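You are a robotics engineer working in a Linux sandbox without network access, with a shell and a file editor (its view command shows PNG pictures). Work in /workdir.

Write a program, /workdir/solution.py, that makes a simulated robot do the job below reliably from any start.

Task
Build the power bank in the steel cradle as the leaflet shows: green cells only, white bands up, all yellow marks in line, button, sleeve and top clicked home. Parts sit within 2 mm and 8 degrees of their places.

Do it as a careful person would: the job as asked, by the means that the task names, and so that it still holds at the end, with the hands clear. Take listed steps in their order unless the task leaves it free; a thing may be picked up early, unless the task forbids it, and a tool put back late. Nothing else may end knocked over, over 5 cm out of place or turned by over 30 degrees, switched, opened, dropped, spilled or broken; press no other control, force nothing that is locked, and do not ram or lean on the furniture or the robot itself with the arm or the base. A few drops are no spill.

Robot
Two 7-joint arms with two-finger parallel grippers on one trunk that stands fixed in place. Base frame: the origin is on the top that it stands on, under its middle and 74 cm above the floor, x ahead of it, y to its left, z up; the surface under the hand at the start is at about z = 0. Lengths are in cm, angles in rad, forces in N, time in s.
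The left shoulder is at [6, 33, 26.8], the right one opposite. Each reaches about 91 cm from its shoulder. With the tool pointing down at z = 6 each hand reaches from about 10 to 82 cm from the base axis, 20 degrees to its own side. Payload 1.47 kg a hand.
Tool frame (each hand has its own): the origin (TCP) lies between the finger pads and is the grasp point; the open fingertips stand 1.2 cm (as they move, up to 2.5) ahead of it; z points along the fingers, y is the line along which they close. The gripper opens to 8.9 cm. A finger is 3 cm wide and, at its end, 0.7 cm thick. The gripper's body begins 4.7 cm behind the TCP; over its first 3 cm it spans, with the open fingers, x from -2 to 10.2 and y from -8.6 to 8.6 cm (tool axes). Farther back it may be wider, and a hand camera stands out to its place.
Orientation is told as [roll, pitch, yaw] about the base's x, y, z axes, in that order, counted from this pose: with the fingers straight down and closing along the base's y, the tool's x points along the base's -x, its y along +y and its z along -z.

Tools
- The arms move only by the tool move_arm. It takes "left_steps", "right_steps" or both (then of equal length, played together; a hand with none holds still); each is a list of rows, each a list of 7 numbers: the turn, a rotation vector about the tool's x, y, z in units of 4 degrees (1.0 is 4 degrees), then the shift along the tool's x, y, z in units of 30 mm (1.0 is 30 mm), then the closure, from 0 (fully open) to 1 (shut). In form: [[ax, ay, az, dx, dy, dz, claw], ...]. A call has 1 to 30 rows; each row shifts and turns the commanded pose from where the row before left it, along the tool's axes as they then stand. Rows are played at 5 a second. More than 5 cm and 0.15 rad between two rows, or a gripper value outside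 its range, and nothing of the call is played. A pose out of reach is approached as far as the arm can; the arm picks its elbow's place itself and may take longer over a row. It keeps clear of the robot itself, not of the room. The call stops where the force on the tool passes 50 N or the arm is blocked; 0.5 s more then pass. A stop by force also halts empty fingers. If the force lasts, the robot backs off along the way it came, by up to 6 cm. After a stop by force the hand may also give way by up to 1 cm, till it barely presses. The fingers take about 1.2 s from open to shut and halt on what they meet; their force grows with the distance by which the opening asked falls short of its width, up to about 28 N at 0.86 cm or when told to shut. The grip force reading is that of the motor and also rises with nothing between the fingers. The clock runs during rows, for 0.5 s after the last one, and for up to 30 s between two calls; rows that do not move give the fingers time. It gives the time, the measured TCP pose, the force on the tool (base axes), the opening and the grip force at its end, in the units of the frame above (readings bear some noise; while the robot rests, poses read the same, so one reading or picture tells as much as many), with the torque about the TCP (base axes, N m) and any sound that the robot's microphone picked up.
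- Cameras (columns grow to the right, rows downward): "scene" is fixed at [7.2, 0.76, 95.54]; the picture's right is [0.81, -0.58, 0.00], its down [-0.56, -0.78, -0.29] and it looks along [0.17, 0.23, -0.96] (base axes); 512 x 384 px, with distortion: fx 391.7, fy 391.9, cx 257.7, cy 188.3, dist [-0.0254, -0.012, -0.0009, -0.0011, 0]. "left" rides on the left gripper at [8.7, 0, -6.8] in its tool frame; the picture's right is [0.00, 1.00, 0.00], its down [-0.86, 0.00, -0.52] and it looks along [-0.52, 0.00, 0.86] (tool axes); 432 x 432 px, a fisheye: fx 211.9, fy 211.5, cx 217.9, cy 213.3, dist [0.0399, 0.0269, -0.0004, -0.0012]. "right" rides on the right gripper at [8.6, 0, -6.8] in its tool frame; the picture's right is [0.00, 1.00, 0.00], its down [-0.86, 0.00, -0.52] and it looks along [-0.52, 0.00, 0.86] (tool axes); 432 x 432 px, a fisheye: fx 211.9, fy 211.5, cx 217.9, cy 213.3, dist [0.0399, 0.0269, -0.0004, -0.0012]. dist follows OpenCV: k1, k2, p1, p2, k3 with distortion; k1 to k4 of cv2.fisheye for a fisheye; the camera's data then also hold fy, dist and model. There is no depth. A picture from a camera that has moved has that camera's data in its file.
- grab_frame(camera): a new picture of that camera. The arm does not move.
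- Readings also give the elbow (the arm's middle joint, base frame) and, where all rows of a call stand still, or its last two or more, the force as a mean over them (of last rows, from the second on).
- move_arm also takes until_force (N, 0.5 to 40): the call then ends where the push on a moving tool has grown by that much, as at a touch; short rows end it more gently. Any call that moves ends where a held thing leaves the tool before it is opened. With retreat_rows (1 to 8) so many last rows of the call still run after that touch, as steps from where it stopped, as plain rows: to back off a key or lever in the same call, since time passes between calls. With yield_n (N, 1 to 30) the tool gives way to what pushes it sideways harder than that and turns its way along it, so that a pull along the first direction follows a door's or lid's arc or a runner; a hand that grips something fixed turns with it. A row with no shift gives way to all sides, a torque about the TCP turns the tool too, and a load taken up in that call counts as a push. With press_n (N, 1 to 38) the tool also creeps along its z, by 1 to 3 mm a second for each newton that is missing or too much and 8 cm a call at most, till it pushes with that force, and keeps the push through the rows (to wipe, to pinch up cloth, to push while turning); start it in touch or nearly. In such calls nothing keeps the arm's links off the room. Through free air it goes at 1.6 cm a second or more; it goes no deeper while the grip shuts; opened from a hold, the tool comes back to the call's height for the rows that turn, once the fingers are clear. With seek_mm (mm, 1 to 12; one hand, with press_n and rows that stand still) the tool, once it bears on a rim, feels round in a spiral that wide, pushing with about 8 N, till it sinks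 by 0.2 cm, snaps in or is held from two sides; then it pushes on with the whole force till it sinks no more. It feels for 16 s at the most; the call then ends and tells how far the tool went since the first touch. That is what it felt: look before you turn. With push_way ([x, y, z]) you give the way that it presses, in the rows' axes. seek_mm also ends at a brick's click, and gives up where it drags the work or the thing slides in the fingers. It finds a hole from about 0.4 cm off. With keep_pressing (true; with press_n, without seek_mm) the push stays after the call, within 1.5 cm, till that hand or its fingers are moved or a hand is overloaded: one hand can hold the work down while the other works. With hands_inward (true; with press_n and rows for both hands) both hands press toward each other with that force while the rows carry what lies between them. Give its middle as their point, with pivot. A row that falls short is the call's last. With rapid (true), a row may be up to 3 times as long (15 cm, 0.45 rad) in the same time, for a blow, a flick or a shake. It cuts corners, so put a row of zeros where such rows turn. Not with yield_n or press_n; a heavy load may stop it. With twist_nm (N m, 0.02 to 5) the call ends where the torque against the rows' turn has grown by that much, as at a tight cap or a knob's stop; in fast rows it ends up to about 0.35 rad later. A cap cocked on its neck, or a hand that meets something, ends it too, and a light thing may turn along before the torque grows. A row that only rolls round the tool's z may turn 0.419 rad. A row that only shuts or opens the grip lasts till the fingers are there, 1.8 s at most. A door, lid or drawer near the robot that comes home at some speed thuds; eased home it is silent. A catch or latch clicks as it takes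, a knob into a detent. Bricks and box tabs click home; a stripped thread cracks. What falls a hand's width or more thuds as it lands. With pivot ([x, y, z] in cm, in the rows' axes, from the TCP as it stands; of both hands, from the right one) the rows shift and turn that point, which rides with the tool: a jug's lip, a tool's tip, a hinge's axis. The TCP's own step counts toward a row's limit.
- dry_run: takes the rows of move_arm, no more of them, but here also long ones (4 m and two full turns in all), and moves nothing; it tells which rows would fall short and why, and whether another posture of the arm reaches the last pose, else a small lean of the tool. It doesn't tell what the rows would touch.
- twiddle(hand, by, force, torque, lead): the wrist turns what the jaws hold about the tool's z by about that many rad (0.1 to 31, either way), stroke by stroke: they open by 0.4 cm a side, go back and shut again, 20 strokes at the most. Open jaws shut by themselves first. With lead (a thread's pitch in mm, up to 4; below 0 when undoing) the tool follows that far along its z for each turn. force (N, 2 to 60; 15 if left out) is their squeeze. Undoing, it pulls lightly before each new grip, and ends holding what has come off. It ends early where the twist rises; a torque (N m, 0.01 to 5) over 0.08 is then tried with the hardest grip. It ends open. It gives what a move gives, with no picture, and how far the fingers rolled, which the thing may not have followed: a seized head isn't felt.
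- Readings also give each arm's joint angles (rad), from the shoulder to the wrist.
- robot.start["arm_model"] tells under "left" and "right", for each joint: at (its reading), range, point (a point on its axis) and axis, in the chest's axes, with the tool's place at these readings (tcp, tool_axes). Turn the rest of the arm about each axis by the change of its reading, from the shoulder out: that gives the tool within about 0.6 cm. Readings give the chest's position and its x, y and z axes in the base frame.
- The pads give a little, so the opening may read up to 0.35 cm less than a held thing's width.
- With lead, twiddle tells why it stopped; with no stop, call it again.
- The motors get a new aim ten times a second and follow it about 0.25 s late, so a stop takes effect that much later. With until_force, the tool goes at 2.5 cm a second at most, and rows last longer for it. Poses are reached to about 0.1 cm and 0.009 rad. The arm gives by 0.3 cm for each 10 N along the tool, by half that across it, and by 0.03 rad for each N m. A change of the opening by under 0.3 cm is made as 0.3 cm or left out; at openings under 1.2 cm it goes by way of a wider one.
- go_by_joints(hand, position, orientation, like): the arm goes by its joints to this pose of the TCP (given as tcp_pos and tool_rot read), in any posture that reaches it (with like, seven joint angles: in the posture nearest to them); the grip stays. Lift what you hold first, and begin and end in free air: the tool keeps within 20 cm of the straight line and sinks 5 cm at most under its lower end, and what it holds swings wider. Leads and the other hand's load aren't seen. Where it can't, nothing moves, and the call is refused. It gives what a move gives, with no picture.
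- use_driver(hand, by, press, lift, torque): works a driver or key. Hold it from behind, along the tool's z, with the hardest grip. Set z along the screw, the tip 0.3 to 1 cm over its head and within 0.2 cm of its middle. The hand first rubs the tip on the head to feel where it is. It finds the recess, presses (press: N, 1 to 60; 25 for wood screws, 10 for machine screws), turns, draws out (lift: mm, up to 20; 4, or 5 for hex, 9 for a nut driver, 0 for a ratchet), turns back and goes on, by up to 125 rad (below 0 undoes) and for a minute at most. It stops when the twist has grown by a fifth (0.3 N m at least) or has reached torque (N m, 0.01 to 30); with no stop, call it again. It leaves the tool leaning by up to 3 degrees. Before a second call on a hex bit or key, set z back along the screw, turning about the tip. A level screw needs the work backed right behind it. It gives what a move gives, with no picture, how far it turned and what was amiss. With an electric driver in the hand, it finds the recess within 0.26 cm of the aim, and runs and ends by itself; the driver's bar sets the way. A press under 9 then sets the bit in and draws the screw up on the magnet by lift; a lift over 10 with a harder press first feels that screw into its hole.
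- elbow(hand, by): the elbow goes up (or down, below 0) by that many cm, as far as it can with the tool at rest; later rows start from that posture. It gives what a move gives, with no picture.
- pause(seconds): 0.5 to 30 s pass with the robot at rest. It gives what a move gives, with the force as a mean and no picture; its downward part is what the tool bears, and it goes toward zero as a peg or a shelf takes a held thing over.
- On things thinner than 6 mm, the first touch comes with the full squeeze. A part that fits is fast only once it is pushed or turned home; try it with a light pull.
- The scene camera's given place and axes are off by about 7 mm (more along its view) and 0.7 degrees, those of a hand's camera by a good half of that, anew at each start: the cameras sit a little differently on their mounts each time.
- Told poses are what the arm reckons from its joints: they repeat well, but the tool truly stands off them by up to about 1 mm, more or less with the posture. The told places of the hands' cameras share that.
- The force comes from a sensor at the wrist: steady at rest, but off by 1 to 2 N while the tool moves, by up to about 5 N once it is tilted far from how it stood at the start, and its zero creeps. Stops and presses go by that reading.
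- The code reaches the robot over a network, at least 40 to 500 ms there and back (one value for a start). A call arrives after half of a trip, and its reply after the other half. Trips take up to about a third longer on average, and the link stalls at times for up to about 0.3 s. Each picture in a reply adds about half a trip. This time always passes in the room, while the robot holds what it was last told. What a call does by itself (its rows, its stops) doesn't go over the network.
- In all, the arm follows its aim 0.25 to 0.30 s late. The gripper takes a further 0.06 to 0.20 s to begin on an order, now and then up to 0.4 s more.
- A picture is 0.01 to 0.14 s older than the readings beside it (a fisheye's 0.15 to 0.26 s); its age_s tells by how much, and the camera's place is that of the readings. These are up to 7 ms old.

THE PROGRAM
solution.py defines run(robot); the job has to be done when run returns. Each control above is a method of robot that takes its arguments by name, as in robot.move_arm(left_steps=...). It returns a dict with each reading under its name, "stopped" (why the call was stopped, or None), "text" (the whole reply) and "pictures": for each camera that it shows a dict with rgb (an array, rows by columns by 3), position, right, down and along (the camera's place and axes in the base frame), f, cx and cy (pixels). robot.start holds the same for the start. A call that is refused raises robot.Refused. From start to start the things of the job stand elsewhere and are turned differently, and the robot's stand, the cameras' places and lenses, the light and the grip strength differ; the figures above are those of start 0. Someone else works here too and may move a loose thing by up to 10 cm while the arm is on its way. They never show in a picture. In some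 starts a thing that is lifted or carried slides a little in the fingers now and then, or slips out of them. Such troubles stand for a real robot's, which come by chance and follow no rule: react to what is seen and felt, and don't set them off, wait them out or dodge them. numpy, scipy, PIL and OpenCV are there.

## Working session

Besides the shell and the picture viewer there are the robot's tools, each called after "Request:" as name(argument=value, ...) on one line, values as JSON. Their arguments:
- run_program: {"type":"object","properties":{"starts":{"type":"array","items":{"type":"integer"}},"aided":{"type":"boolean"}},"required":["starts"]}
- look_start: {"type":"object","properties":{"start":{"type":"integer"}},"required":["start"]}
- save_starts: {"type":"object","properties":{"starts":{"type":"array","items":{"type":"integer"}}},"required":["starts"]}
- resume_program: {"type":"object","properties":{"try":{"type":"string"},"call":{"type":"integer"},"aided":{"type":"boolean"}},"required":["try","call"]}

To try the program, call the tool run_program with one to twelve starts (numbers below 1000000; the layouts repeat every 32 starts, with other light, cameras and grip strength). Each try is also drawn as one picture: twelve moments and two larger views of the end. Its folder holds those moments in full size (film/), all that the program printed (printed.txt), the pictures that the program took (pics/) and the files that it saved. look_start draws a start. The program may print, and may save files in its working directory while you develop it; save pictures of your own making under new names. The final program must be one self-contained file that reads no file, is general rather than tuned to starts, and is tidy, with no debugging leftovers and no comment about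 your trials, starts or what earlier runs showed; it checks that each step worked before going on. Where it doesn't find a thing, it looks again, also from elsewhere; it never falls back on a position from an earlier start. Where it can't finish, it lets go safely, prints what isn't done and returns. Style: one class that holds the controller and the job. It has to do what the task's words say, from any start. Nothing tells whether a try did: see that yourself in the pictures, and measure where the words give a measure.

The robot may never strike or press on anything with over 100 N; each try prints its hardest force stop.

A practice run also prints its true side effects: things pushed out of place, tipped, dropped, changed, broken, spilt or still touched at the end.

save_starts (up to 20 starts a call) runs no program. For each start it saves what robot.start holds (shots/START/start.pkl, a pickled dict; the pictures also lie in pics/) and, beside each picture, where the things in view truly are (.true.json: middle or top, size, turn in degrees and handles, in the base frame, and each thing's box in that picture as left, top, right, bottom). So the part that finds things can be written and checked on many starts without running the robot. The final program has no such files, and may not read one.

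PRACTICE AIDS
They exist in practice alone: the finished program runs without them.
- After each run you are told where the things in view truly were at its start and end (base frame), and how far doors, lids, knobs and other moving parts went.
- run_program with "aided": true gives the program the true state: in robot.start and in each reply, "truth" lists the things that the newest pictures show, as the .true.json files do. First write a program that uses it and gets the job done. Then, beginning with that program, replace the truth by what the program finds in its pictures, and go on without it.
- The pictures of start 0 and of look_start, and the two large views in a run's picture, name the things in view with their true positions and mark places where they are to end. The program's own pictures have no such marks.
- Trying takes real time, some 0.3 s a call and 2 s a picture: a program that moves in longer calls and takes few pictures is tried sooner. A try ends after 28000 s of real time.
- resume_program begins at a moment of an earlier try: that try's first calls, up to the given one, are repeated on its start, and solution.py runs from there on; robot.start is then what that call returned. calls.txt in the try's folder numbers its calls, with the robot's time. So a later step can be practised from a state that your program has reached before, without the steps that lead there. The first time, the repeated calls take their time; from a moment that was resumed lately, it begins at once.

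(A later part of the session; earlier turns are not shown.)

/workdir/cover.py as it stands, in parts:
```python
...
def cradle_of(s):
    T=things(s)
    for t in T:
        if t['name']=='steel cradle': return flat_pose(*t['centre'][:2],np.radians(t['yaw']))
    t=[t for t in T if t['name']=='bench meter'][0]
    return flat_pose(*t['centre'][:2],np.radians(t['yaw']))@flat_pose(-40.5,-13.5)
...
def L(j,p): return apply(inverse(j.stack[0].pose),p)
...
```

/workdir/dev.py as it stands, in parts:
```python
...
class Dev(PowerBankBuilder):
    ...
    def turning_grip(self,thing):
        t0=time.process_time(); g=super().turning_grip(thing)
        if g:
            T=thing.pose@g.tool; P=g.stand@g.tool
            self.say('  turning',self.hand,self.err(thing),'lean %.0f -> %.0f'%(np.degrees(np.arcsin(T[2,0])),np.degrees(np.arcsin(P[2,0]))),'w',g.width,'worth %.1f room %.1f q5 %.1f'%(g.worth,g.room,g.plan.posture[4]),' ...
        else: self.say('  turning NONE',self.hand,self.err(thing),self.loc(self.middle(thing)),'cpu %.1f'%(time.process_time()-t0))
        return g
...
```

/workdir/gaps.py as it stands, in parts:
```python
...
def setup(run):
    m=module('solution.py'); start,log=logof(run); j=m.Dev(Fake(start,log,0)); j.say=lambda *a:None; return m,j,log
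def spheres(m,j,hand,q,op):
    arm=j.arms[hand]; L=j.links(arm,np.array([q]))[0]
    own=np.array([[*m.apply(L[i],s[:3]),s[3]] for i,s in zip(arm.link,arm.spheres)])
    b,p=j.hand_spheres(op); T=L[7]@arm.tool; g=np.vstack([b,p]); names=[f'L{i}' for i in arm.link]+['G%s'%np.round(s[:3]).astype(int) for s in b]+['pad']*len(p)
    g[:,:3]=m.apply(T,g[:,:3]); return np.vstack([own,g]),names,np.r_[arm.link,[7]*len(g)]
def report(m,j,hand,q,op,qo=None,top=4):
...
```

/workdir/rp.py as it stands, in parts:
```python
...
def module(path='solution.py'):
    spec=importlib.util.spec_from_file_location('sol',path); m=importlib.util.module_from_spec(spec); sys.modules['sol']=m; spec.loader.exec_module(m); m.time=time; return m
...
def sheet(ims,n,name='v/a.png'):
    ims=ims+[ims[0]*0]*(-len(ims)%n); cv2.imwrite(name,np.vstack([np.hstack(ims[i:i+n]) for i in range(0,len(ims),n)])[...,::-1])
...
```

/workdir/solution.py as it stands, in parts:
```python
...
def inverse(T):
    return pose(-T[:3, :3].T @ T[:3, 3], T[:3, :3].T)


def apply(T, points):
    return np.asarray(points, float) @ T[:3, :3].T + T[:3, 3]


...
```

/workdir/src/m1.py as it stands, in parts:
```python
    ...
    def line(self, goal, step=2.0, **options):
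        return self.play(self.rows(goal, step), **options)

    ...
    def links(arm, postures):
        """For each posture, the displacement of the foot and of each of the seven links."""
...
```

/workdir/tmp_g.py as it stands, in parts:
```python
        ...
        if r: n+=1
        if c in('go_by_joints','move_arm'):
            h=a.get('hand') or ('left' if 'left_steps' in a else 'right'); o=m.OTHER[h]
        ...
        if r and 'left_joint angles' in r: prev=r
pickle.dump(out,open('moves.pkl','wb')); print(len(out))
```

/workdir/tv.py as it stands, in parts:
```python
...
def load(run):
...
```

```bash
cd /workdir && cat > tmp_h.py <<'E'
from gaps import *
m,j,log=setup('022_start1022'); M=pickle.load(open('moves.pkl','rb'))
G=[x for x in M if x['c']=='go_by_joints']; print(len(G),'gbj', sum(x['q'] is None for x in G),'refused')
W=m.JOINT_WEIGHTS
rows=[]
for x in G:
    if x['q'] is None: continue
    off=x['q']-x['like']
    if abs(x['like'][1])<0.15: off[[0,2]]=off[0]+off[2]
    rows.append((np.abs(off).max(),x))
e=np.array([r[0] for r in rows]); print(np.percentile(e,[50,75,90,95,98,99]))
for d,x in sorted(rows,key=lambda r:-r[0])[:45]:
    print('%.2f'%d,x['run'],x['n'],x['h'][0],x['like'],x['q'],'dt%.1f'%x['dt'],report(m,j,x['h'],x['like'],x['op'],x['qo'],1),'LEANT' if any('leant' in t for t in x['text']) else '')
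print()
for x in G:
    if x['q'] is None: print(x['run'],x['n'],x['h'][0],x['q0'],x['like'],report(m,j,x['h'],x['like'],x['op'],x['qo'],1))
E
python3 tmp_h.py
```

```text
2608 gbj 111 refused
[0.02 0.04 0.06 0.08 0.09 0.11]
2.59 022_start1016 346 l [-1.97 -1.52  0.5   2.52  1.78 -1.42 -0.03] [ 0.2  -1.25 -0.34  2.49  1.75  1.18  0.55] dt4.7 8.7 L3-L0 z27 LEANT
2.45 022_start1016 344 l [-1.75 -1.82  0.92  2.23  0.28  1.04  2.76] [-1.88 -0.99  1.41  1.63  2.6  -1.24  0.31] dt3.7 7.5 L4-mast z25 
1.81 022_start1016 350 l [-2.7  -0.72 -0.41  2.68  1.02 -1.31  1.54] [-1.64  0.63 -2.22  2.13  2.5  -0.12  0.68] dt4.1 5.5 G[ 0  5 -4]-mast z55 LEANT
0.98 015_start107 33 l [-0.72  0.48  0.63  1.73 -0.32  1.04 -1.55] [-0.45  0.81  0.43  1.23 -0.33  1.18 -0.57] dt1.6 8.7 L3-L0 z27 
0.76 019_start254 359 l [ 1.79 -0.48 -1.05  2.96  0.39  1.35 -2.53] [ 2.   -0.8  -0.83  3.02  0.17  1.22 -1.77] dt1.9 4.1 G[ 0  5 -4]-L0 z15 LEANT
0.68 015_start200 143 l [ 0.51 -0.28 -0.59  2.59  1.96 -0.42 -2.31] [ 0.58 -0.46 -0.9   2.86  2.64 -0.84 -2.47] dt5.6 8.7 L3-L0 z27 LEANT
0.65 022_start1022 282 l [ 1.88 -0.66  0.17  2.93 -0.46  1.53  0.26] [ 2.03 -0.81 -0.25  2.9  -0.42  1.52 -0.4 ] dt1.4 5.0 L6-mast z34 LEANT
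0.57 022_start1022 43 l [-1.46 -1.45  0.78  2.37 -0.    1.39 -0.45] [-0.89 -0.96  0.67  2.34 -0.5   1.57  0.1 ] dt2.2 2.6 L4-mast z36 
0.50 022_start1010 209 l [-1.46 -1.    0.83  2.18  1.23 -0.25 -2.19] [-0.96 -0.59  0.75  2.06  1.35 -0.72 -2.67] dt2.1 8.7 L3-L0 z27 
0.47 015_start200 139 l [ 0.41 -0.54 -0.69  2.78  2.19 -0.66 -2.72] [ 0.58 -0.46 -0.9   2.86  2.66 -0.83 -2.49] dt5.4 8.7 L3-L0 z27 LEANT
0.45 019_start254 246 l [ 2.72 -1.2  -0.58  1.98 -0.64  1.73  1.27] [ 2.27 -0.95 -0.57  2.02 -0.32  1.53  0.95] dt1.7 8.7 L3-L0 z27 
0.43 022_start1016 339 l [-0.57 -1.51  0.2   2.5   0.08  1.59  0.92] [-0.13 -1.43  0.16  2.49 -0.17  1.6   1.27] dt1.6 8.7 L3-L0 z27 
0.35 015_start200 147 l [ 0.41 -0.64 -0.8   2.77  2.25 -0.66 -2.41] [ 0.58 -0.46 -0.89  2.86  2.6  -0.83 -2.44] dt5.4 8.7 L3-L0 z27 LEANT
0.28 019_start248 345 r [-2.28 -0.45 -2.99  1.63 -0.09  0.66  1.64] [-2.51 -0.48 -2.71  1.62 -0.29  0.67  1.76] dt5.4 8.7 L3-L0 z27 
0.27 019_start244 204 l [-0.85 -0.92  0.37  2.86  0.32  1.19 -1.52] [-0.65 -0.65  0.54  2.7   0.34  1.05 -1.31] dt2.3 7.8 L3-mast z46 
0.21 019_start248 373 r [-2.39  0.29 -1.73  0.45 -1.81  2.75  0.66] [-2.43  0.34 -1.9   0.45 -1.59  2.7   0.67] dt2.0 4.1 pad-L4 z67 
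0.16 019_start254 308 l [ 2.89 -0.9  -0.73  2.95 -0.51  1.56  0.23] [ 2.73 -0.83 -0.57  2.96 -0.43  1.5   0.12] dt1.5 2.6 pad-L0 z11 
0.15 022_start1022 40 l [-2.2  -1.74 -0.6   2.81 -0.76  1.62 -2.54] [-2.34 -1.64 -0.59  2.82 -0.67  1.51 -2.65] dt25.4 4.9 G[ 9  0 -8]-L0 z27 
0.14 022_start1010 210 l [-1.22 -0.86  0.77  2.3   1.14 -0.29 -2.17] [-1.23 -0.88  0.75  2.34  1.   -0.28 -2.02] dt2.0 8.7 L3-L0 z27 
0.14 019_start254 18 l [ 2.68 -1.49 -1.29  2.81 -0.45  1.57  2.57] [ 2.63 -1.35 -1.24  2.82 -0.36  1.52  2.45] dt1.2 5.9 G[ 0 -7 -5]-L0 z23 
0.13 022_start1022 25 l [-1.87 -1.36  0.3   2.53  0.6   2.01 -2.09] [-1.73 -1.32  0.28  2.54  0.57  1.94 -1.99] dt1.6 2.3 pad-L2 z27 
0.13 022_start1016 345 l [-1.93 -1.26  0.96  2.08  2.19 -1.33  0.14] [-1.83 -1.13  1.01  2.1   2.07 -1.46  0.24] dt6.5 8.7 L3-L0 z27 
0.13 015_start200 170 l [ 1.05 -0.46 -0.35  2.83  1.87 -0.15 -2.56] [ 1.06 -0.47 -0.35  2.86  1.75 -0.16 -2.44] dt1.4 7.7 L5-L0 z27 
0.12 015_start107 544 l [-0.73 -0.21  0.77  2.26  0.17  1.05 -2.42] [-0.61 -0.19  0.66  2.25  0.13  1.04 -2.38] dt1.9 8.7 L3-L0 z27 
0.12 022_start1016 35 l [ 1.67  0.59 -1.87  2.72 -0.77 -0.03  2.3 ] [ 1.67  0.6  -1.85  2.73 -0.65 -0.04  2.21] dt1.8 8.7 L3-L0 z27 
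0.11 015_start112 127 l [-0.15  0.15  0.51  2.12 -0.1   0.9   2.77] [-0.04  0.14  0.41  2.12 -0.07  0.89  2.75] dt2.4 8.7 L3-L0 z27 
0.11 015_start112 353 l [-0.4   0.18  0.45  1.99 -0.09  0.99  0.88] [-0.3   0.18  0.35  1.99 -0.07  0.99  0.86] dt0.9 8.7 L3-L0 z27 
0.10 015_start121 256 l [-0.29  0.17  0.31  2.1  -0.06  0.88  2.42] [-0.19  0.17  0.2   2.1  -0.04  0.87  2.4 ] dt1.8 8.7 L3-L0 z27 
0.10 015_start112 64 l [-0.37  0.2   0.46  2.   -0.11  0.97  2.52] [-0.27  0.19  0.35  2.   -0.09  0.97  2.5 ] dt2.6 8.7 L3-L0 z27 
0.10 015_start203 402 l [-0.33  1.21  0.82  0.66 -0.76  1.46 -2.88] [-0.31  1.18  0.72  0.67 -0.66  1.43 -2.9 ] dt2.2 8.7 L3-L0 z27 
0.10 015_start107 565 l [-1.15 -0.19  1.21  2.35  0.24  0.87 -1.67] [-1.05 -0.15  1.11  2.35  0.18  0.87 -1.63] dt2.7 8.7 L3-L0 z27 
0.10 015_start203 337 l [-0.32  0.18  0.34  2.09 -0.08  0.88  2.42] [-0.22  0.17  0.24  2.09 -0.05  0.89  2.4 ] dt2.4 8.7 L3-L0 z27 
0.10 015_start107 1788 l [-1.12  0.16  0.55  1.93 -0.09  1.08  1.04] [-1.03  0.14  0.45  1.94 -0.07  1.07  1.02] dt8.1 8.7 L3-L0 z27 
0.10 022_start1016 458 l [ 1.16 -0.29 -0.42  2.86  1.48 -0.15 -0.12] [ 1.15 -0.28 -0.41  2.84  1.58 -0.15 -0.21] dt1.4 6.5 L5-L0 z27 
0.10 015_start107 1144 l [-0.81 -0.17  0.88  2.44  0.09  0.88  1.17] [-0.71 -0.15  0.79  2.44  0.07  0.88  1.19] dt6.4 8.7 L3-L0 z27 
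0.10 022_start1022 16 l [-1.58 -1.33  0.31  2.57 -0.02  1.87 -1.56] [-1.48 -1.3   0.27  2.57 -0.05  1.88 -1.48] dt1.3 2.3 pad-L1 z27 
0.10 015_start107 846 l [-0.96  0.23  0.56  2.03 -0.15  0.92  0.47] [-0.87  0.22  0.47  2.03 -0.12  0.92  0.46] dt2.6 8.7 L3-L0 z27 
0.10 022_start1022 24 l [-2.2  -1.43 -0.16  2.62  0.06  1.74 -1.77] [-2.11 -1.45 -0.18  2.62  0.01  1.73 -1.68] dt1.5 4.8 pad-L0 z27 
0.10 022_start1000 262 l [ 2.33 -0.97 -1.26  2.99 -1.83  2.04  2.23] [ 2.29 -0.87 -1.22  2.99 -1.79  1.95  2.25] dt5.1 6.6 L5-L2 z34 
0.10 019_start248 257 r [ 0.55  1.31  1.72  1.18 -1.39  1.67  1.89] [ 0.54  1.25  1.63  1.18 -1.29  1.61  1.88] dt2.6 1.9 L6-opad z48 
0.10 019_start254 618 r [ 0.82  0.17  0.03  1.7  -0.11  1.27 -1.22] [ 0.73  0.18  0.13  1.69 -0.12  1.28 -1.22] dt1.5 8.7 L3-L0 z27 
0.10 022_start1010 187 l [-1.77 -0.78 -0.51  2.95  1.54 -0.15 -1.83] [-1.68 -0.81 -0.59  2.94  1.55 -0.22 -1.87] dt1.8 3.9 L5-L0 z27 
0.10 022_start1023 183 l [-0.4   0.24  0.64  2.14 -0.2   0.82  2.46] [-0.3   0.23  0.55  2.14 -0.16  0.82  2.44] dt2.0 8.7 L3-L0 z27 
0.10 022_start1022 15 l [-1.25 -1.16  0.37  2.47  0.3   1.83 -1.45] [-1.16 -1.13  0.33  2.48  0.27  1.81 -1.38] dt1.3 4.3 pad-L2 z27 
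0.10 015_start107 96 l [-1.07 -0.33  1.07  2.25  0.33  1.08 -2.54] [-0.98 -0.29  0.99  2.26  0.28  1.06 -2.5 ] dt2.5 8.7 L3-L0 z27 

019_start248 153 l [ 1.1  -0.33 -0.6   2.76  1.52 -0.29  2.06] [ 1.06 -0.39 -0.7   2.8   0.83  0.07  1.72] 8.7 L3-L0 z27
019_start248 153 l [ 1.1  -0.33 -0.6   2.76  1.52 -0.29  2.06] [ 0.69 -0.48 -0.36  2.76  0.73  0.36  1.94] 8.7 L3-L0 z27
019_start248 153 l [ 1.1  -0.33 -0.6   2.76  1.52 -0.29  2.06] [ 1.12 -0.43 -0.32  2.69  0.94 -0.05  2.07] 8.7 L3-L0 z27
019_start248 208 r [ 0.9   0.3   0.09  1.51  0.09  1.39 -0.15] [1.18 0.7  0.18 1.4  0.24 1.15 1.21] 2.0 pad-oL0 z11
019_start248 209 r [1.3  0.39 0.14 1.28 0.09 1.24 1.3 ] [1.18 0.7  0.18 1.4  0.24 1.15 1.21] 2.0 pad-oL0 z11
019_start248 210 r [ 0.95  0.76  0.39  1.33 -0.15  1.19  0.36] [1.18 0.7  0.18 1.4  0.24 1.15 1.21] 2.0 pad-oL0 z11
019_start248 211 r [0.9  0.68 0.37 1.57 0.3  1.28 0.95] [1.18 0.7  0.18 1.4  0.24 1.15 1.21] 2.0 pad-oL0 z11
019_start248 213 r [0.9  0.66 0.38 1.55 0.3  1.32 0.95] [ 0.92  0.77  0.55  1.41 -0.03  1.13  1.37] 2.0 pad-oL0 z11
019_start248 214 r [ 0.97  0.75  0.37  1.33 -0.13  1.18  0.35] [ 0.92  0.77  0.55  1.41 -0.03  1.13  1.37] 2.0 pad-oL0 z11
019_start248 215 r [ 0.55  0.96  0.77  1.01 -0.1   1.18  1.37] [ 0.92  0.77  0.55  1.41 -0.03  1.13  1.37] 2.0 pad-oL0 z11
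019_start248 216 r [ 0.6   0.92  0.88  1.3  -0.09  0.94  1.12] [ 0.92  0.77  0.55  1.41 -0.03  1.13  1.37] 2.0 pad-oL0 z11
019_start248 217 r [ 0.6   0.92  0.88  1.31 -0.09  0.94  1.12] [ 0.7   0.92  0.92  1.39 -0.38  1.17  1.56] 2.0 pad-oL0 z11
019_start248 220 r [ 0.8   0.63  0.54  1.44 -0.11  1.29  0.72] [ 0.69  0.91  0.95  1.37 -0.3   1.23  1.53] 0.5 pad-oL0 z11
019_start248 222 r [ 0.73  0.89  0.85  1.4  -0.31  1.19  1.48] [ 0.7   0.92  0.92  1.39 -0.38  1.17  1.56] 2.0 pad-oL0 z11
019_start248 223 r [ 0.54  0.98  0.8   1.   -0.13  1.19  1.39] [ 0.7   0.92  0.92  1.39 -0.38  1.17  1.56] 2.0 pad-oL0 z11
019_start248 225 r [ 0.57  1.1   1.01  1.17 -0.42  1.22  1.63] [ 0.6   1.08  1.16  1.38 -0.63  1.25  1.68] 2.0 pad-oL0 z11
019_start248 227 r [ 0.49  0.85  1.25  1.6  -0.96  1.35  1.9 ] [ 0.6   1.08  1.16  1.38 -0.63  1.25  1.68] 2.0 pad-oL0 z11
019_start248 228 r [ 0.52  0.81  0.9   1.47 -0.56  1.49  1.69] [ 0.6   1.08  1.16  1.38 -0.63  1.25  1.68] 2.0 pad-oL0 z11
019_start248 229 r [ 0.52  0.97  1.2   1.35 -0.41  1.3   1.63] [ 0.6   1.08  1.16  1.38 -0.63  1.25  1.68] 2.0 pad-oL0 z11
019_start248 230 r [ 0.51  0.97  1.2   1.36 -0.41  1.29  1.63] [ 0.47  0.99  1.29  1.38 -0.4   1.29  1.55] 1.4 pad-oL0 z23
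019_start248 231 r [ 0.5   0.83  0.92  1.47 -0.58  1.5   1.71] [ 0.54  1.31  1.44  1.35 -0.95  1.42  1.82] 2.0 pad-oL0 z11
019_start248 234 r [ 0.37  0.94  1.4   1.55 -0.69  1.33  1.42] [ 0.51  1.26  1.56  1.34 -0.95  1.5   1.87] 2.1 pad-oL0 z15
019_start248 236 r [ 0.21  1.27  1.62  1.49 -0.87  1.4   1.97] [ 0.54  1.31  1.44  1.35 -0.95  1.42  1.82] 2.0 pad-oL0 z11
019_start248 241 r [ 1.03  0.51  0.07  1.34 -0.04  0.99  1.68] [ 1.13  0.67  0.33  1.47 -0.04  1.06  1.4 ] 2.3 pad-oL0 z11
019_start248 242 r [ 0.85  0.55  0.32  1.31 -0.47  1.36  1.8 ] [ 1.13  0.67  0.33  1.47 -0.04  1.06  1.4 ] 2.3 pad-oL0 z11
019_start248 243 r [ 0.78  0.78  0.73  1.4  -0.51  1.31  1.68] [ 1.13  0.67  0.38  1.41 -0.16  1.1   1.44] 1.5 G[  0  -2 -10]-oL0 z23
019_start248 244 r [ 0.91  0.73  0.37  1.44 -0.22  0.94  1.55] [ 1.13  0.67  0.33  1.47 -0.04  1.06  1.4 ] 2.3 pad-oL0 z11
019_start248 253 r [ 0.62  1.04  1.23  1.32 -1.44  1.44  1.84] [ 0.57  1.44  1.64  1.38 -1.29  1.6   1.96] 2.3 pad-oL0 z11
019_start248 255 r [ 0.56  1.34  1.57  1.41 -1.26  1.69  2.04] [ 0.57  1.44  1.64  1.38 -1.29  1.6   1.96] 2.3 pad-oL0 z11
019_start248 256 r [ 0.53  1.36  1.58  1.34 -1.38  1.61  1.92] [ 0.57  1.44  1.64  1.38 -1.29  1.6   1.96] 2.3 pad-oL0 z11
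019_start248 257 r [ 0.54  1.25  1.63  1.18 -1.29  1.61  1.88] [ 0.57  1.44  1.64  1.38 -1.29  1.6   1.96] 2.3 pad-oL0 z11
019_start248 260 r [ 0.81  0.86  0.83  1.29 -0.55  0.75  1.62] [ 0.89  0.79  0.67  1.43 -0.32  1.11  1.56] 2.5 pad-oL0 z11
019_start248 261 r [ 0.98  0.58  0.64  1.39 -0.5   0.92  1.68] [ 0.88  0.77  0.68  1.46 -0.31  1.09  1.56] 2.3 pad-oL0 z11
019_start248 262 r [ 0.63  0.92  0.97  1.31 -0.88  1.08  1.65] [ 0.88  0.77  0.68  1.46 -0.31  1.09  1.56] 2.3 pad-oL0 z11
019_start248 263 r [ 0.47  0.79  0.95  1.54 -0.64  1.39  1.63] [ 0.88  0.77  0.68  1.46 -0.31  1.09  1.56] 2.3 pad-oL0 z11
019_start248 271 r [ 0.57  1.37  1.68  1.39 -1.34  1.78  1.91] [ 0.64  1.74  2.    1.37 -1.66  1.89  1.98] 2.3 pad-oL0 z11
019_start248 272 r [ 0.32  1.38  1.67  1.77 -1.5   1.84  2.04] [ 0.57  1.59  2.06  1.45 -1.47  1.89  2.08] 2.0 pad-oL0 z19
019_start248 274 r [ 0.44  1.71  2.02  1.57 -1.64  1.6   1.9 ] [ 0.64  1.74  2.    1.37 -1.66  1.89  1.98] 2.3 pad-oL0 z11
019_start248 274 r [ 0.44  1.71  2.02  1.57 -1.64  1.6   1.9 ] [ 0.63  1.7   2.11  1.48 -1.75  1.89  1.88] 1.2 pad-oL0 z19
019_start248 281 r [ 1.21  0.29 -0.05  1.56  0.24  1.1   1.32] [1.36 0.65 0.01 1.46 0.19 1.07 1.27] 2.3 pad-oL0 z11
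019_start248 282 r [ 0.95  0.65 -0.07  1.27  0.39  1.2   1.13] [1.36 0.65 0.01 1.46 0.19 1.07 1.27] 2.3 pad-oL0 z11
019_start248 284 r [ 1.41  0.66 -0.17  1.15  0.2   1.41  1.07] [1.36 0.65 0.01 1.46 0.19 1.07 1.27] 2.3 pad-oL0 z11
019_start248 285 r [ 1.46  0.66 -0.14  1.5   0.2   1.    1.27] [1.36 0.65 0.01 1.46 0.19 1.07 1.27] 2.3 pad-oL0 z11
019_start248 291 r [ 0.71  0.89  0.93  1.44 -0.59  1.17  1.73] [ 0.71  0.91  0.97  1.44 -0.59  1.17  1.71] 2.3 pad-oL0 z11
019_start248 292 r [ 0.53  0.65  0.84  1.46 -0.57  1.33  1.7 ] [ 0.71  0.91  0.97  1.44 -0.59  1.17  1.71] 2.3 pad-oL0 z11
019_start248 293 r [ 0.45  0.58  0.85  1.45 -0.59  1.42  1.7 ] [ 0.71  0.91  0.97  1.44 -0.59  1.17  1.71] 2.3 pad-oL0 z11
019_start248 293 r [ 0.45  0.58  0.85  1.45 -0.59  1.42  1.7 ] [ 0.71  0.91  0.97  1.44 -0.59  1.17  1.71] 2.3 pad-oL0 z11
019_start248 312 r [-2.68 -0.73 -1.81  1.53 -1.    0.93  1.68] [-2.56 -1.17 -1.82  1.4  -0.96  1.36  1.87] 2.3 pad-oL0 z11
019_start248 314 r [-2.67 -1.15 -1.85  1.42 -1.09  1.04  1.76] [-2.56 -1.17 -1.82  1.4  -0.96  1.36  1.87] 2.3 pad-oL0 z11
019_start248 315 r [-2.51 -0.86 -1.92  1.36 -1.02  1.5   1.91] [-2.56 -1.17 -1.82  1.4  -0.96  1.36  1.87] 2.3 pad-oL0 z11
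019_start248 316 r [-2.69 -1.08 -1.63  1.36 -0.79  1.6   1.69] [-2.56 -1.17 -1.82  1.4  -0.96  1.36  1.87] 2.3 pad-oL0 z11
019_start248 318 r [-2.78 -0.78 -1.79  1.43 -0.7   1.84  1.59] [-2.43 -0.91 -2.17  1.44 -0.59  1.17  1.71] 2.3 pad-oL0 z11
019_start248 320 r [-2.67 -0.7  -1.84  1.53 -0.96  0.91  1.66] [-2.43 -0.91 -2.17  1.44 -0.59  1.17  1.71] 2.3 pad-oL0 z11
019_start248 321 r [-2.62 -0.44 -2.24  1.85 -0.89  1.12  1.27] [-2.43 -0.91 -2.17  1.44 -0.59  1.17  1.71] 2.3 pad-oL0 z11
019_start248 322 r [-2.53 -0.72 -2.28  1.36 -0.87  1.19  1.38] [-2.43 -0.91 -2.17  1.44 -0.59  1.17  1.71] 2.3 pad-oL0 z11
019_start248 324 r [-2.18 -0.66 -2.68  1.28 -0.49  1.28  1.24] [-2.05 -0.68 -2.76  1.47 -0.07  1.06  1.42] 2.3 pad-oL0 z11
019_start248 325 r [-2.15 -0.71 -2.69  1.23 -0.05  0.98  1.38] [-2.05 -0.68 -2.76  1.47 -0.07  1.06  1.42] 2.3 pad-oL0 z11
019_start248 327 r [-2.59 -0.43 -2.27  1.85 -0.87  1.11  1.25] [-2.05 -0.68 -2.76  1.47 -0.07  1.06  1.42] 2.3 pad-oL0 z11
019_start248 327 r [-2.59 -0.43 -2.27  1.85 -0.87  1.11  1.25] [-2.08 -0.58 -2.66  1.57 -0.17  1.19  1.86] 1.0 L6-oL1 z27
019_start248 330 r [-2.29 -0.71 -2.47  1.5  -0.36  1.08  1.49] [-2.26 -0.77 -2.47  1.46 -0.31  1.09  1.56] 2.3 pad-oL0 z11
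019_start248 331 r [-2.45 -0.61 -2.39  1.5  -0.66  1.11  1.33] [-2.26 -0.77 -2.47  1.46 -0.31  1.09  1.56] 2.3 pad-oL0 z11
019_start248 331 r [-2.45 -0.61 -2.39  1.5  -0.66  1.11  1.33] [-2.31 -0.7  -2.35  1.53 -0.56  1.09  1.49] 1.2 G[  0  -2 -10]-oL0 z23
019_start248 332 r [-2.54 -0.4  -2.33  1.66 -0.62  1.05  1.26] [-2.26 -0.77 -2.47  1.46 -0.31  1.09  1.56] 2.3 pad-oL0 z11
019_start248 336 r [-2.13 -0.49 -2.84  2.23 -0.27 -0.3   0.11] [-2.06 -0.5  -2.88  2.29 -0.26 -0.48 -0.04] 1.2 pad-oL0 z11
019_start248 337 r [-2.33 -0.43 -2.69  1.86 -0.46  0.34  0.66] [-2.03 -0.5  -2.89  2.27 -0.25 -0.44 -0.01] 0.3 pad-oL0 z11
019_start248 338 r [-2.36 -0.42 -2.79  2.22 -0.15 -0.1   0.34] [-2.06 -0.41 -2.85  2.26 -0.24 -0.48 -0.05] 0.2 pad-oL0 z19
019_start248 339 r [-2.19 -0.53 -2.88  2.31 -0.28 -0.57 -0.1 ] [-2.06 -0.5  -2.88  2.29 -0.26 -0.48 -0.04] 1.2 pad-oL0 z11
019_start248 343 r [-2.39 -0.59 -2.49  1.64 -0.58  0.81  1.08] [-1.88 -0.58 -2.97  1.49  0.07  0.68  1.05] 3.0 G[  0  -2 -10]-oL0 z27
019_start248 344 r [-1.89 -0.78 -2.91  1.05 -0.28  0.81  1.4 ] [-1.9  -0.66 -2.97  1.46  0.08  1.06  1.34] 2.3 pad-oL0 z11
019_start248 346 r [-2.06 -0.42 -2.96  1.63  0.08  1.24  1.48] [-1.9  -0.66 -2.97  1.46  0.08  1.06  1.34] 2.3 pad-oL0 z11
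019_start248 347 r [-2.09 -0.66 -2.96  1.5  -0.08  1.12  1.47] [-1.9  -0.66 -2.97  1.46  0.08  1.06  1.34] 2.3 pad-oL0 z11
019_start248 354 r [-2.5  -1.66 -1.24  1.39 -1.96  1.81  2.01] [-2.5  -1.74 -1.14  1.37 -1.66  1.89  1.98] 2.3 pad-oL0 z11
019_start248 355 r [-2.49 -1.22 -1.79  1.31 -1.45  1.5   1.74] [-2.5  -1.49 -1.45  1.34 -1.58  1.71  1.86] 2.1 L6-oL0 z27
019_start248 357 r [-2.79 -1.41 -1.46  1.29 -1.4   1.79  1.52] [-2.5  -1.74 -1.14  1.37 -1.66  1.89  1.98] 2.3 pad-oL0 z11
019_start248 357 r [-2.79 -1.41 -1.46  1.29 -1.4   1.79  1.52] [-2.51 -1.52 -1.4   1.36 -1.56  1.72  1.86] 2.0 G[  0  -2 -10]-oL0 z19
019_start248 361 r [-2.99 -1.08 -1.9   1.87 -2.16  0.65  1.34] [-2.92 -0.95 -1.97  2.06 -2.24  0.37  1.39] 1.3 pad-oL0 z11
019_start248 362 r [-3.   -0.8  -1.94  2.06 -2.16  0.58  1.31] [-2.92 -0.95 -1.97  2.06 -2.24  0.37  1.39] 1.3 pad-oL0 z11
019_start248 363 r [-2.77 -1.07 -1.89  1.71 -1.57  0.96  1.38] [-2.94 -0.98 -1.97  2.08 -2.21  0.39  1.43] 2.3 pad-oL0 z11
019_start248 364 r [-2.98 -0.82 -1.95  2.06 -2.18  0.54  1.33] [-2.83 -0.89 -2.05  2.04 -2.29  0.28  1.44] -0.4 pad-oL0 z11
019_start248 367 r [-2.64 -1.24 -1.72  1.48 -1.27  1.37  1.61] [-2.58 -1.44 -1.5   1.38 -1.3   1.6   1.96] 2.3 pad-oL0 z11
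019_start248 367 r [-2.64 -1.24 -1.72  1.48 -1.27  1.37  1.61] [-2.58 -1.3  -1.48  1.34 -1.31  1.54  1.98] 4.6 G[  0  -2 -10]-oL0 z27
019_start248 368 r [-2.75 -1.03 -1.93  1.71 -1.54  0.93  1.38] [-2.57 -1.34 -1.43  1.39 -1.3   1.47  1.92] 0.9 pad-oL0 z19
019_start248 369 r [-2.79 -1.38 -1.5   1.3  -1.36  1.76  1.51] [-2.58 -1.44 -1.5   1.38 -1.3   1.6   1.96] 2.3 pad-oL0 z11
019_start248 387 l [ 1.72  0.47 -1.77  2.75 -2.06 -1.33  2.12] [ 1.87  0.77 -1.98  2.82 -2.52 -1.17  2.39] 2.0 pad-L0 z11
019_start248 389 l [ 1.78  0.96 -2.01  2.66 -2.48 -1.33  2.5 ] [ 1.87  0.77 -1.98  2.82 -2.52 -1.17  2.39] 2.0 pad-L0 z11
019_start248 390 l [ 1.7   0.82 -1.89  2.72 -2.54 -1.44  2.59] [ 1.87  0.77 -1.98  2.82 -2.52 -1.17  2.39] 2.0 pad-L0 z11
019_start248 391 l [ 1.85  0.47 -2.08  2.65 -2.42 -1.59  2.7 ] [ 1.87  0.77 -1.98  2.82 -2.52 -1.17  2.39] 2.0 pad-L0 z11
019_start248 404 r [-0.05  1.46  1.75  1.45 -1.29  2.04  1.96] [ 0.55  1.58  1.77  1.32 -1.29  1.65  1.91] 2.0 pad-oL0 z11
019_start248 407 r [ 0.44  1.56  1.9   1.41 -1.22  1.64  1.77] [ 0.55  1.58  1.77  1.32 -1.29  1.65  1.91] 2.0 pad-oL0 z11
019_start248 408 r [ 0.59  1.58  1.91  1.   -1.35  1.88  1.77] [ 0.55  1.58  1.77  1.32 -1.29  1.65  1.91] 2.0 pad-oL0 z11
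019_start248 409 r [ 0.57  1.47  1.9   1.17 -1.11  1.89  1.85] [ 0.55  1.58  1.77  1.32 -1.29  1.65  1.91] 2.0 pad-oL0 z11
019_start248 415 r [-0.01  1.1   1.32  1.77 -1.96  0.86  1.08] [ 0.19  1.    1.21  2.07 -2.23  0.41  1.33] 1.3 pad-oL0 z11
019_start248 416 r [ 0.36  1.    1.    1.6  -2.03  0.33  0.97] [ 0.19  1.    1.21  2.07 -2.23  0.41  1.33] 1.3 pad-oL0 z11
019_start248 419 r [-0.14  0.94  1.29  2.06 -2.32  0.36  1.  ] [ 0.19  1.    1.21  2.07 -2.23  0.41  1.33] 1.3 pad-oL0 z11
019_start248 420 r [ 0.07  0.49  1.14  2.31 -1.71  0.27  0.65] [ 0.24  0.97  1.19  2.03 -2.13  0.43  1.26] 1.8 pad-oL0 z11
019_start254 51 l [ 1.36 -0.18 -0.78  2.71 -0.92  0.03  1.68] [ 1.98  0.03 -1.46  2.6  -1.63 -0.37  2.34] 8.7 L3-L0 z27
019_start254 218 l [ 1.81 -0.05 -0.77  2.35 -0.26  0.31  0.55] [ 1.71  0.18 -0.66  2.39 -1.1  -0.22  1.17] 8.7 L3-L0 z27
022_start1000 181 l [ 0.53 -0.34 -0.08  2.59  0.86  0.45  0.76] [ 0.99 -0.46 -0.51  2.74  1.62 -0.01  1.71] 8.7 L3-L0 z27
022_start1000 182 l [ 0.95 -0.2  -0.07  2.48  1.4  -0.04  1.41] [ 1.48 -0.08 -0.15  2.39  1.87 -0.56  2.11] 8.7 L3-L0 z27
022_start1010 205 l [-2.49 -0.88 -0.25  2.83  1.46 -0.66 -2.39] [-2.43 -0.76  0.19  2.88  0.92 -0.26 -2.67] 7.5 L5-L0 z27
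022_start1010 207 l [-1.82 -1.31  0.49  2.75  1.16 -0.45 -1.54] [-1.73 -1.64  0.73  2.72  0.66  0.   -1.87] 6.7 L4-mast z31
022_start1010 389 l [ 1.39 -0.51 -0.66  2.83  1.65 -0.36 -2.58] [ 1.27 -0.15 -0.7   2.6   1.19  0.16 -2.31] 8.7 L3-L0 z27
022_start1010 389 l [ 1.39 -0.51 -0.66  2.83  1.65 -0.36 -2.58] [ 0.86 -0.56 -0.42  2.81  1.11  0.11 -2.31] 8.6 L5-L0 z27
022_start1016 184 l [-0.36 -0.35  0.76  2.73 -1.53 -0.28  1.53] [-0.21 -0.4   0.49  2.77 -0.74  0.19  1.62] 8.7 L3-L0 z27
022_start1016 350 l [-1.64  0.63 -2.22  2.13  2.5  -0.12  0.68] [-2.76 -1.16  0.03  2.62  1.79 -1.37  1.42] 6.7 pad-mast z49
022_start1022 324 l [ 1.66 -0.27 -0.67  2.45 -0.94  0.24 -0.84] [ 1.82  0.11 -1.23  2.25 -1.55 -0.46 -0.08] 8.7 L3-L0 z27
022_start1023 116 l [ 0.09 -0.61 -0.5   2.8   2.01 -0.7  -1.59] [ 0.03 -0.29 -0.29  2.8   1.44 -0.2  -1.5 ] 8.3 L5-L0 z27
022_start1023 116 l [ 0.09 -0.61 -0.5   2.8   2.01 -0.7  -1.59] [-0.03 -0.55 -0.24  2.78  1.46 -0.09 -1.44] 8.7 L5-L0 z27
022_start1023 117 l [ 0.19 -0.58 -0.62  2.83  1.95 -0.68 -1.64] [ 0.25 -0.47 -0.43  2.91  1.31 -0.13 -1.29] 5.2 L5-L0 z27
022_start1023 119 l [-0.01 -0.67 -0.69  2.69  1.73 -0.62 -1.54] [ 0.01 -0.45 -0.53  2.89  1.23 -0.17 -1.42] 6.1 L5-L0 z27
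022_start1023 122 l [ 0.14 -0.63 -0.58  2.78  1.48 -0.36 -1.92] [-0.14 -0.6  -0.32  2.76  0.7   0.35 -2.32] 8.7 L3-L0 z27
```

```bash
cd /workdir && cat > tmp_h.py <<'E'
from gaps import *
m,j,log=setup('022_start1022'); M=pickle.load(open('moves.pkl','rb'))
from cover import cradle_of
m=module('solution.py')
CR={}
def wall(x,q):
    s=int(x['run'].split('start')[1])%32
    if s not in CR: CR[s]=m.inverse(cradle_of(s))
    S,N,K=spheres(m,j,x['h'],q,x['op']); L=m.apply(CR[s],S[:,:3]); g=L[:,0]+28.3-S[:,3]
    return np.array([g[K==k].min() for k in range(2,8)])
ok=[]
for x in M:
    if x['q'] is None: continue
    le=[t for t in x['text'] if 'leant' in t]
    g=np.min([wall(x,x['q0']+(x['q']-x['q0'])*u) for u in ((0,.2,.4,.6,.8,1) if le else (1,))],0)
    if le: print(x['run'],x['n'],x['c'][:4],x['q'],'end',wall(x,x['q']),'min',g,le[0][4:])
    else: ok.append((g,x))
for k in range(6):
    print('link',k+2,[('%.1f'%g[k],x['run'][4:],x['n']) for g,x in sorted(ok,key=lambda e:e[0][k])[:4]])
import matplotlib
E
python3 tmp_h.py 2>&1 | cut -c1-260
```

```text
015_start200 129 move [ 0.61 -0.41 -0.97  2.85  2.7  -0.76 -2.56] end [13.7   4.77  0.15  8.07  7.9   7.78] min [13.7   4.77  0.15  8.07  7.85  7.78] left forearm leant on something, up to 25 N
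015_start200 130 move [ 0.61 -0.41 -0.97  2.85  2.71 -0.76 -2.55] end [13.69  4.77  0.19  8.13  7.98  7.86] min [13.69  4.77  0.15  8.07  7.9   7.78] left forearm leant on something, up to 25 N
015_start200 133 move [ 0.57 -0.46 -0.9   2.85  2.7  -0.82 -2.53] end [13.44  4.42  0.12  8.26  8.5   8.02] min [13.44  4.42  0.12  8.13  7.98  7.86] left forearm leant on something, up to 51 N
015_start200 134 move [ 0.58 -0.47 -0.9   2.86  2.69 -0.83 -2.52] end [13.4   4.37  0.12  8.29  8.6   7.97] min [13.4   4.37  0.12  8.26  8.5   7.97] left forearm leant on something, up to 43 N
015_start200 135 move [ 0.58 -0.47 -0.9   2.86  2.69 -0.83 -2.51] end [13.4   4.38  0.14  8.32  8.64  7.88] min [13.4   4.37  0.12  8.29  8.6   7.88] left forearm leant on something, up to 41 N
015_start200 136 move [ 0.58 -0.47 -0.9   2.86  2.68 -0.83 -2.5 ] end [13.38  4.35  0.13  8.32  8.67  7.79] min [13.38  4.35  0.13  8.32  8.64  7.79] left forearm leant on something, up to 42 N
015_start200 137 move [ 0.58 -0.47 -0.9   2.86  2.68 -0.83 -2.49] end [13.38  4.35  0.15  8.35  8.71  7.72] min [13.38  4.35  0.13  8.32  8.67  7.72] left forearm leant on something, up to 39 N
015_start200 138 move [ 0.58 -0.47 -0.9   2.86  2.68 -0.84 -2.48] end [13.38  4.35  0.16  8.36  8.74  7.65] min [13.38  4.35  0.15  8.35  8.71  7.65] left forearm leant on something, up to 40 N
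015_start200 139 go_b [ 0.58 -0.46 -0.9   2.86  2.66 -0.83 -2.49] end [13.4   4.38  0.14  8.32  8.64  7.44] min [13.38  4.35  0.14  8.32  8.64  7.44] left forearm leant on something, up to 65 N
015_start200 140 move [ 0.58 -0.46 -0.9   2.86  2.66 -0.83 -2.48] end [13.4   4.38  0.15  8.33  8.67  7.32] min [13.4   4.38  0.14  8.32  8.64  7.32] left forearm leant on something, up to 39 N
015_start200 141 move [ 0.58 -0.47 -0.9   2.86  2.65 -0.84 -2.47] end [13.39  4.35  0.12  8.31  8.67  7.22] min [13.39  4.35  0.12  8.31  8.67  7.22] left forearm leant on something, up to 41 N
015_start200 142 move [ 0.58 -0.47 -0.9   2.86  2.65 -0.84 -2.47] end [13.39  4.36  0.15  8.35  8.72  7.17] min [13.39  4.35  0.12  8.31  8.67  7.17] left forearm leant on something, up to 36 N
015_start200 143 go_b [ 0.58 -0.46 -0.9   2.86  2.64 -0.84 -2.47] end [13.41  4.39  0.15  8.33  8.65  7.02] min [13.39  4.36  0.15  8.33  8.65  7.02] left forearm leant on something, up to 54 N
015_start200 144 move [ 0.58 -0.46 -0.9   2.86  2.64 -0.84 -2.46] end [13.4   4.37  0.14  8.33  8.69  6.92] min [13.4   4.37  0.14  8.33  8.65  6.92] left forearm leant on something, up to 40 N
015_start200 145 move [ 0.58 -0.46 -0.9   2.86  2.63 -0.84 -2.45] end [13.4   4.37  0.15  8.35  8.72  6.82] min [13.4   4.37  0.14  8.33  8.69  6.82] left forearm leant on something, up to 45 N
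015_start200 146 move [ 0.58 -0.47 -0.9   2.86  2.63 -0.85 -2.44] end [13.38  4.34  0.14  8.34  8.73  6.71] min [13.38  4.34  0.14  8.34  8.72  6.71] left forearm leant on something, up to 45 N
015_start200 147 go_b [ 0.58 -0.46 -0.89  2.86  2.6  -0.83 -2.44] end [13.4   4.39  0.22  8.45  8.84  6.47] min [13.38  4.34  0.14  8.34  8.73  6.47] left forearm leant on something, up to 80 N
015_start200 148 move [ 0.48 -0.43 -0.81  2.85  2.65 -0.83 -2.52] end [14.27  5.81  1.25  9.13  8.52  6.64] min [13.4   4.39  0.22  8.45  8.52  6.47] left forearm leant on something, up to 48 N
019_start254 359 go_b [ 2.   -0.8  -0.83  3.02  0.17  1.22 -1.77] end [ 6.35  1.61  1.24 19.73 31.7  31.33] min [ 6.35  1.61  1.24 19.73 31.7  31.33] left forearm leant on something, up to 27 N
022_start1016 346 go_b [ 0.2  -1.25 -0.34  2.49  1.75  1.18  0.55] end [14.44  6.39  1.49  8.7   4.16 16.91] min [14.44  6.39  1.49  8.7   4.16  3.96] left forearm leant on something, up to 41 N
022_start1016 350 go_b [-1.64  0.63 -2.22  2.13  2.5  -0.12  0.68] end [ 7.54  1.7   8.22 14.7  27.09 43.71] min [ 7.54  1.7   8.22 13.57 13.36 29.86] left upper arm leant on something, up to 141 N
022_start1016 352 go_b [-1.7   0.21 -1.68  2.22  2.41 -0.23  0.7 ] end [14.04 10.1  15.46 18.27 20.73 33.53] min [ 7.54  1.7   8.22 14.7  20.73 33.53] left upper arm leant on something, up to 13 N
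022_start1022 282 go_b [ 2.03 -0.81 -0.25  2.9  -0.42  1.52 -0.4 ] end [ 6.5   1.78  4.91 19.95 33.41 32.52] min [ 6.5   1.78  4.91 19.95 33.41 32.52] left upper arm leant on something, up to 53 N
022_start1022 283 go_b [ 2.03 -0.74 -0.31  2.85 -0.37  1.51 -0.62] end [ 7.24  3.54  6.02 21.73 35.28 32.67] min [ 6.5   1.78  4.91 19.95 33.41 32.52] left upper arm leant on something, up to 7 N
link 2 [('5.7', 'start1016', 375), ('5.8', 'start254', 20), ('5.8', 'start254', 248), ('5.9', 'start254', 17)]
link 3 [('1.7', 'start1016', 351), ('2.2', 'start254', 24), ('2.3', 'start200', 192), ('2.3', 'start254', 248)]
link 4 [('0.3', 'start200', 149), ('0.4', 'start200', 126), ('1.8', 'start254', 16), ('2.1', 'start200', 192)]
link 5 [('2.7', 'start1000', 527), ('3.0', 'start1016', 21), ('3.3', 'start1000', 534), ('3.3', 'start1016', 492)]
link 6 [('2.0', 'start1012', 394), ('2.1', 'start1022', 35), ('2.1', 'start1000', 527), ('2.1', 'start1016', 385)]
link 7 [('0.6', 'start107', 720), ('0.6', 'start107', 852), ('0.7', 'start1016', 537), ('0.7', 'start1016', 540)]
Traceback (most recent call last):
  File "/workdir/tmp_h.py", line 20, in <module>
    import matplotlib
ModuleNotFoundError: No module named 'matplotlib'
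```

```bash
cd /workdir && cat > tmp_h.py <<'E'
from gaps import *
m,j,log=setup('022_start1022'); M=pickle.load(open('moves.pkl','rb'))
G=[x for x in M if x['c']=='go_by_joints' and x['run']!='019_start248' and not any('leant' in t for t in x['text']) or x['run']=='022_start1016' and x['n'] in(344,346,350) and x['q'] is not None]
ims=[np.full((450,450,3),255,np.uint8) for _ in range(6)]
def put(i,x,y,sx,sy,c,r): cv2.circle(ims[i],(int(225+x*sx),int(225-y*sy)),r,c,-1)
for im in ims: cv2.line(im,(0,225),(450,225),(200,200,200)); cv2.line(im,(225,0),(225,450),(200,200,200))
R=[]
for x in G:
    if x['q'] is None: e=-1
    else:
        off=x['q']-x['like']
        if abs(x['like'][1])<0.15: off[[0,2]]=off[0]+off[2]
        e=np.abs(off).max()
    arm=j.arms[x['h']]; L=j.links(arm,x['like'][None])[0]; el=m.apply(L[4],arm.points[3]); T=L[7]@arm.tool; s=[1,1 if x['h']=='left' else -1,1]
    R.append((e,el*s,T[:3,3]*s,x,T))
for e,el,t,x,T in sorted(R,key=lambda r:abs(r[0])):
    c,r=((0,0,255),4) if e<0 else ((255,0,0),4) if e>0.2 else ((0,160,0),1) if e<0.11 else ((255,160,0),3)
    put(0,el[0]-6,el[1]-33,6,6,c,r); put(1,el[0]-6,el[2]-40,6,6,c,r); put(2,t[0]-6,t[1]-33,3,3,c,r); put(3,x['like'][4],x['like'][5],70,70,c,r); put(4,x['like'][0],x['like'][1],70,70,c,r); put(5,x['like'][3]-2,x['like'][5],140,70,c,r)
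    if e>0.2: print(x['run'],x['n'],'%.2f'%e,'elbow',el,'tcp',t,'lean %.0f'%np.degrees(np.arccos(-T[2,2])),x['q0'],x['like'])
for im,s in zip(ims,['elbow xy','elbow xz (z=40)','tcp xy','q5 q6','q1 q2','q4-2 q6']): cv2.putText(im,s,(3,14),0,.5,(0,0,0),1)
sheet(ims,3)
E
python3 tmp_h.py 2>&1 | cut -c1-260
```

```text
019_start244 204 0.27 elbow [-6.11 16.4  48.34] tcp [26.61 42.99 17.71] lean 0 [-0.5  -0.45  0.64  2.58  0.33  0.96 -1.15] [-0.85 -0.92  0.37  2.86  0.32  1.19 -1.52]
022_start1016 339 0.43 elbow [-17.86  16.59  33.71] tcp [21.54 36.51 41.69] lean 33 [-0.01 -1.   -0.05  2.12 -0.04  1.73  1.34] [-0.57 -1.51  0.2   2.5   0.08  1.59  0.92]
019_start254 246 0.45 elbow [30.64 40.81 41.56] tcp [14.17  1.73 47.05] lean 26 [ 2.36 -0.61 -0.9   2.19 -0.95  0.83  1.45] [ 2.72 -1.2  -0.58  1.98 -0.64  1.73  1.27]
022_start1010 209 0.50 elbow [ 7.43 10.03 45.69] tcp [42.8  49.64 71.39] lean 111 [-1.77 -1.33  0.52  2.54  1.18 -0.36 -1.47] [-1.46 -1.    0.83  2.18  1.23 -0.25 -2.19]
022_start1022 43 0.57 elbow [ 6.44  4.1  33.98] tcp [26.19 47.35 43.85] lean 60 [-1.63 -1.52  0.32  2.52 -0.3   1.49 -1.09] [-1.46 -1.45  0.78  2.37 -0.    1.39 -0.45]
015_start107 33 0.98 elbow [21.11 42.11 50.77] tcp [61.99 43.58 15.  ] lean 0 [-0.45  0.81  0.43  1.23 -0.33  1.18 -0.57] [-0.72  0.48  0.63  1.73 -0.32  1.04 -1.55]
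022_start1016 350 1.81 elbow [19.35 24.36 51.96] tcp [-22.4    6.84  51.57] lean 97 [-2.76 -1.16  0.03  2.62  1.79 -1.37  1.42] [-2.7  -0.72 -0.41  2.68  1.02 -1.31  1.54]
022_start1016 344 2.45 elbow [15.27  4.99 22.73] tcp [40.86 44.19 50.16] lean 89 [-1.54 -1.22  0.83  2.28  0.68  1.14  1.98] [-1.75 -1.82  0.92  2.23  0.28  1.04  2.76]
022_start1016 346 2.59 elbow [19.66  7.23 32.81] tcp [-1.37 25.32 61.03] lean 113 [-1.83 -1.13  1.01  2.1   2.07 -1.46  0.24] [-1.97 -1.52  0.5   2.52  1.78 -1.42 -0.03]
```

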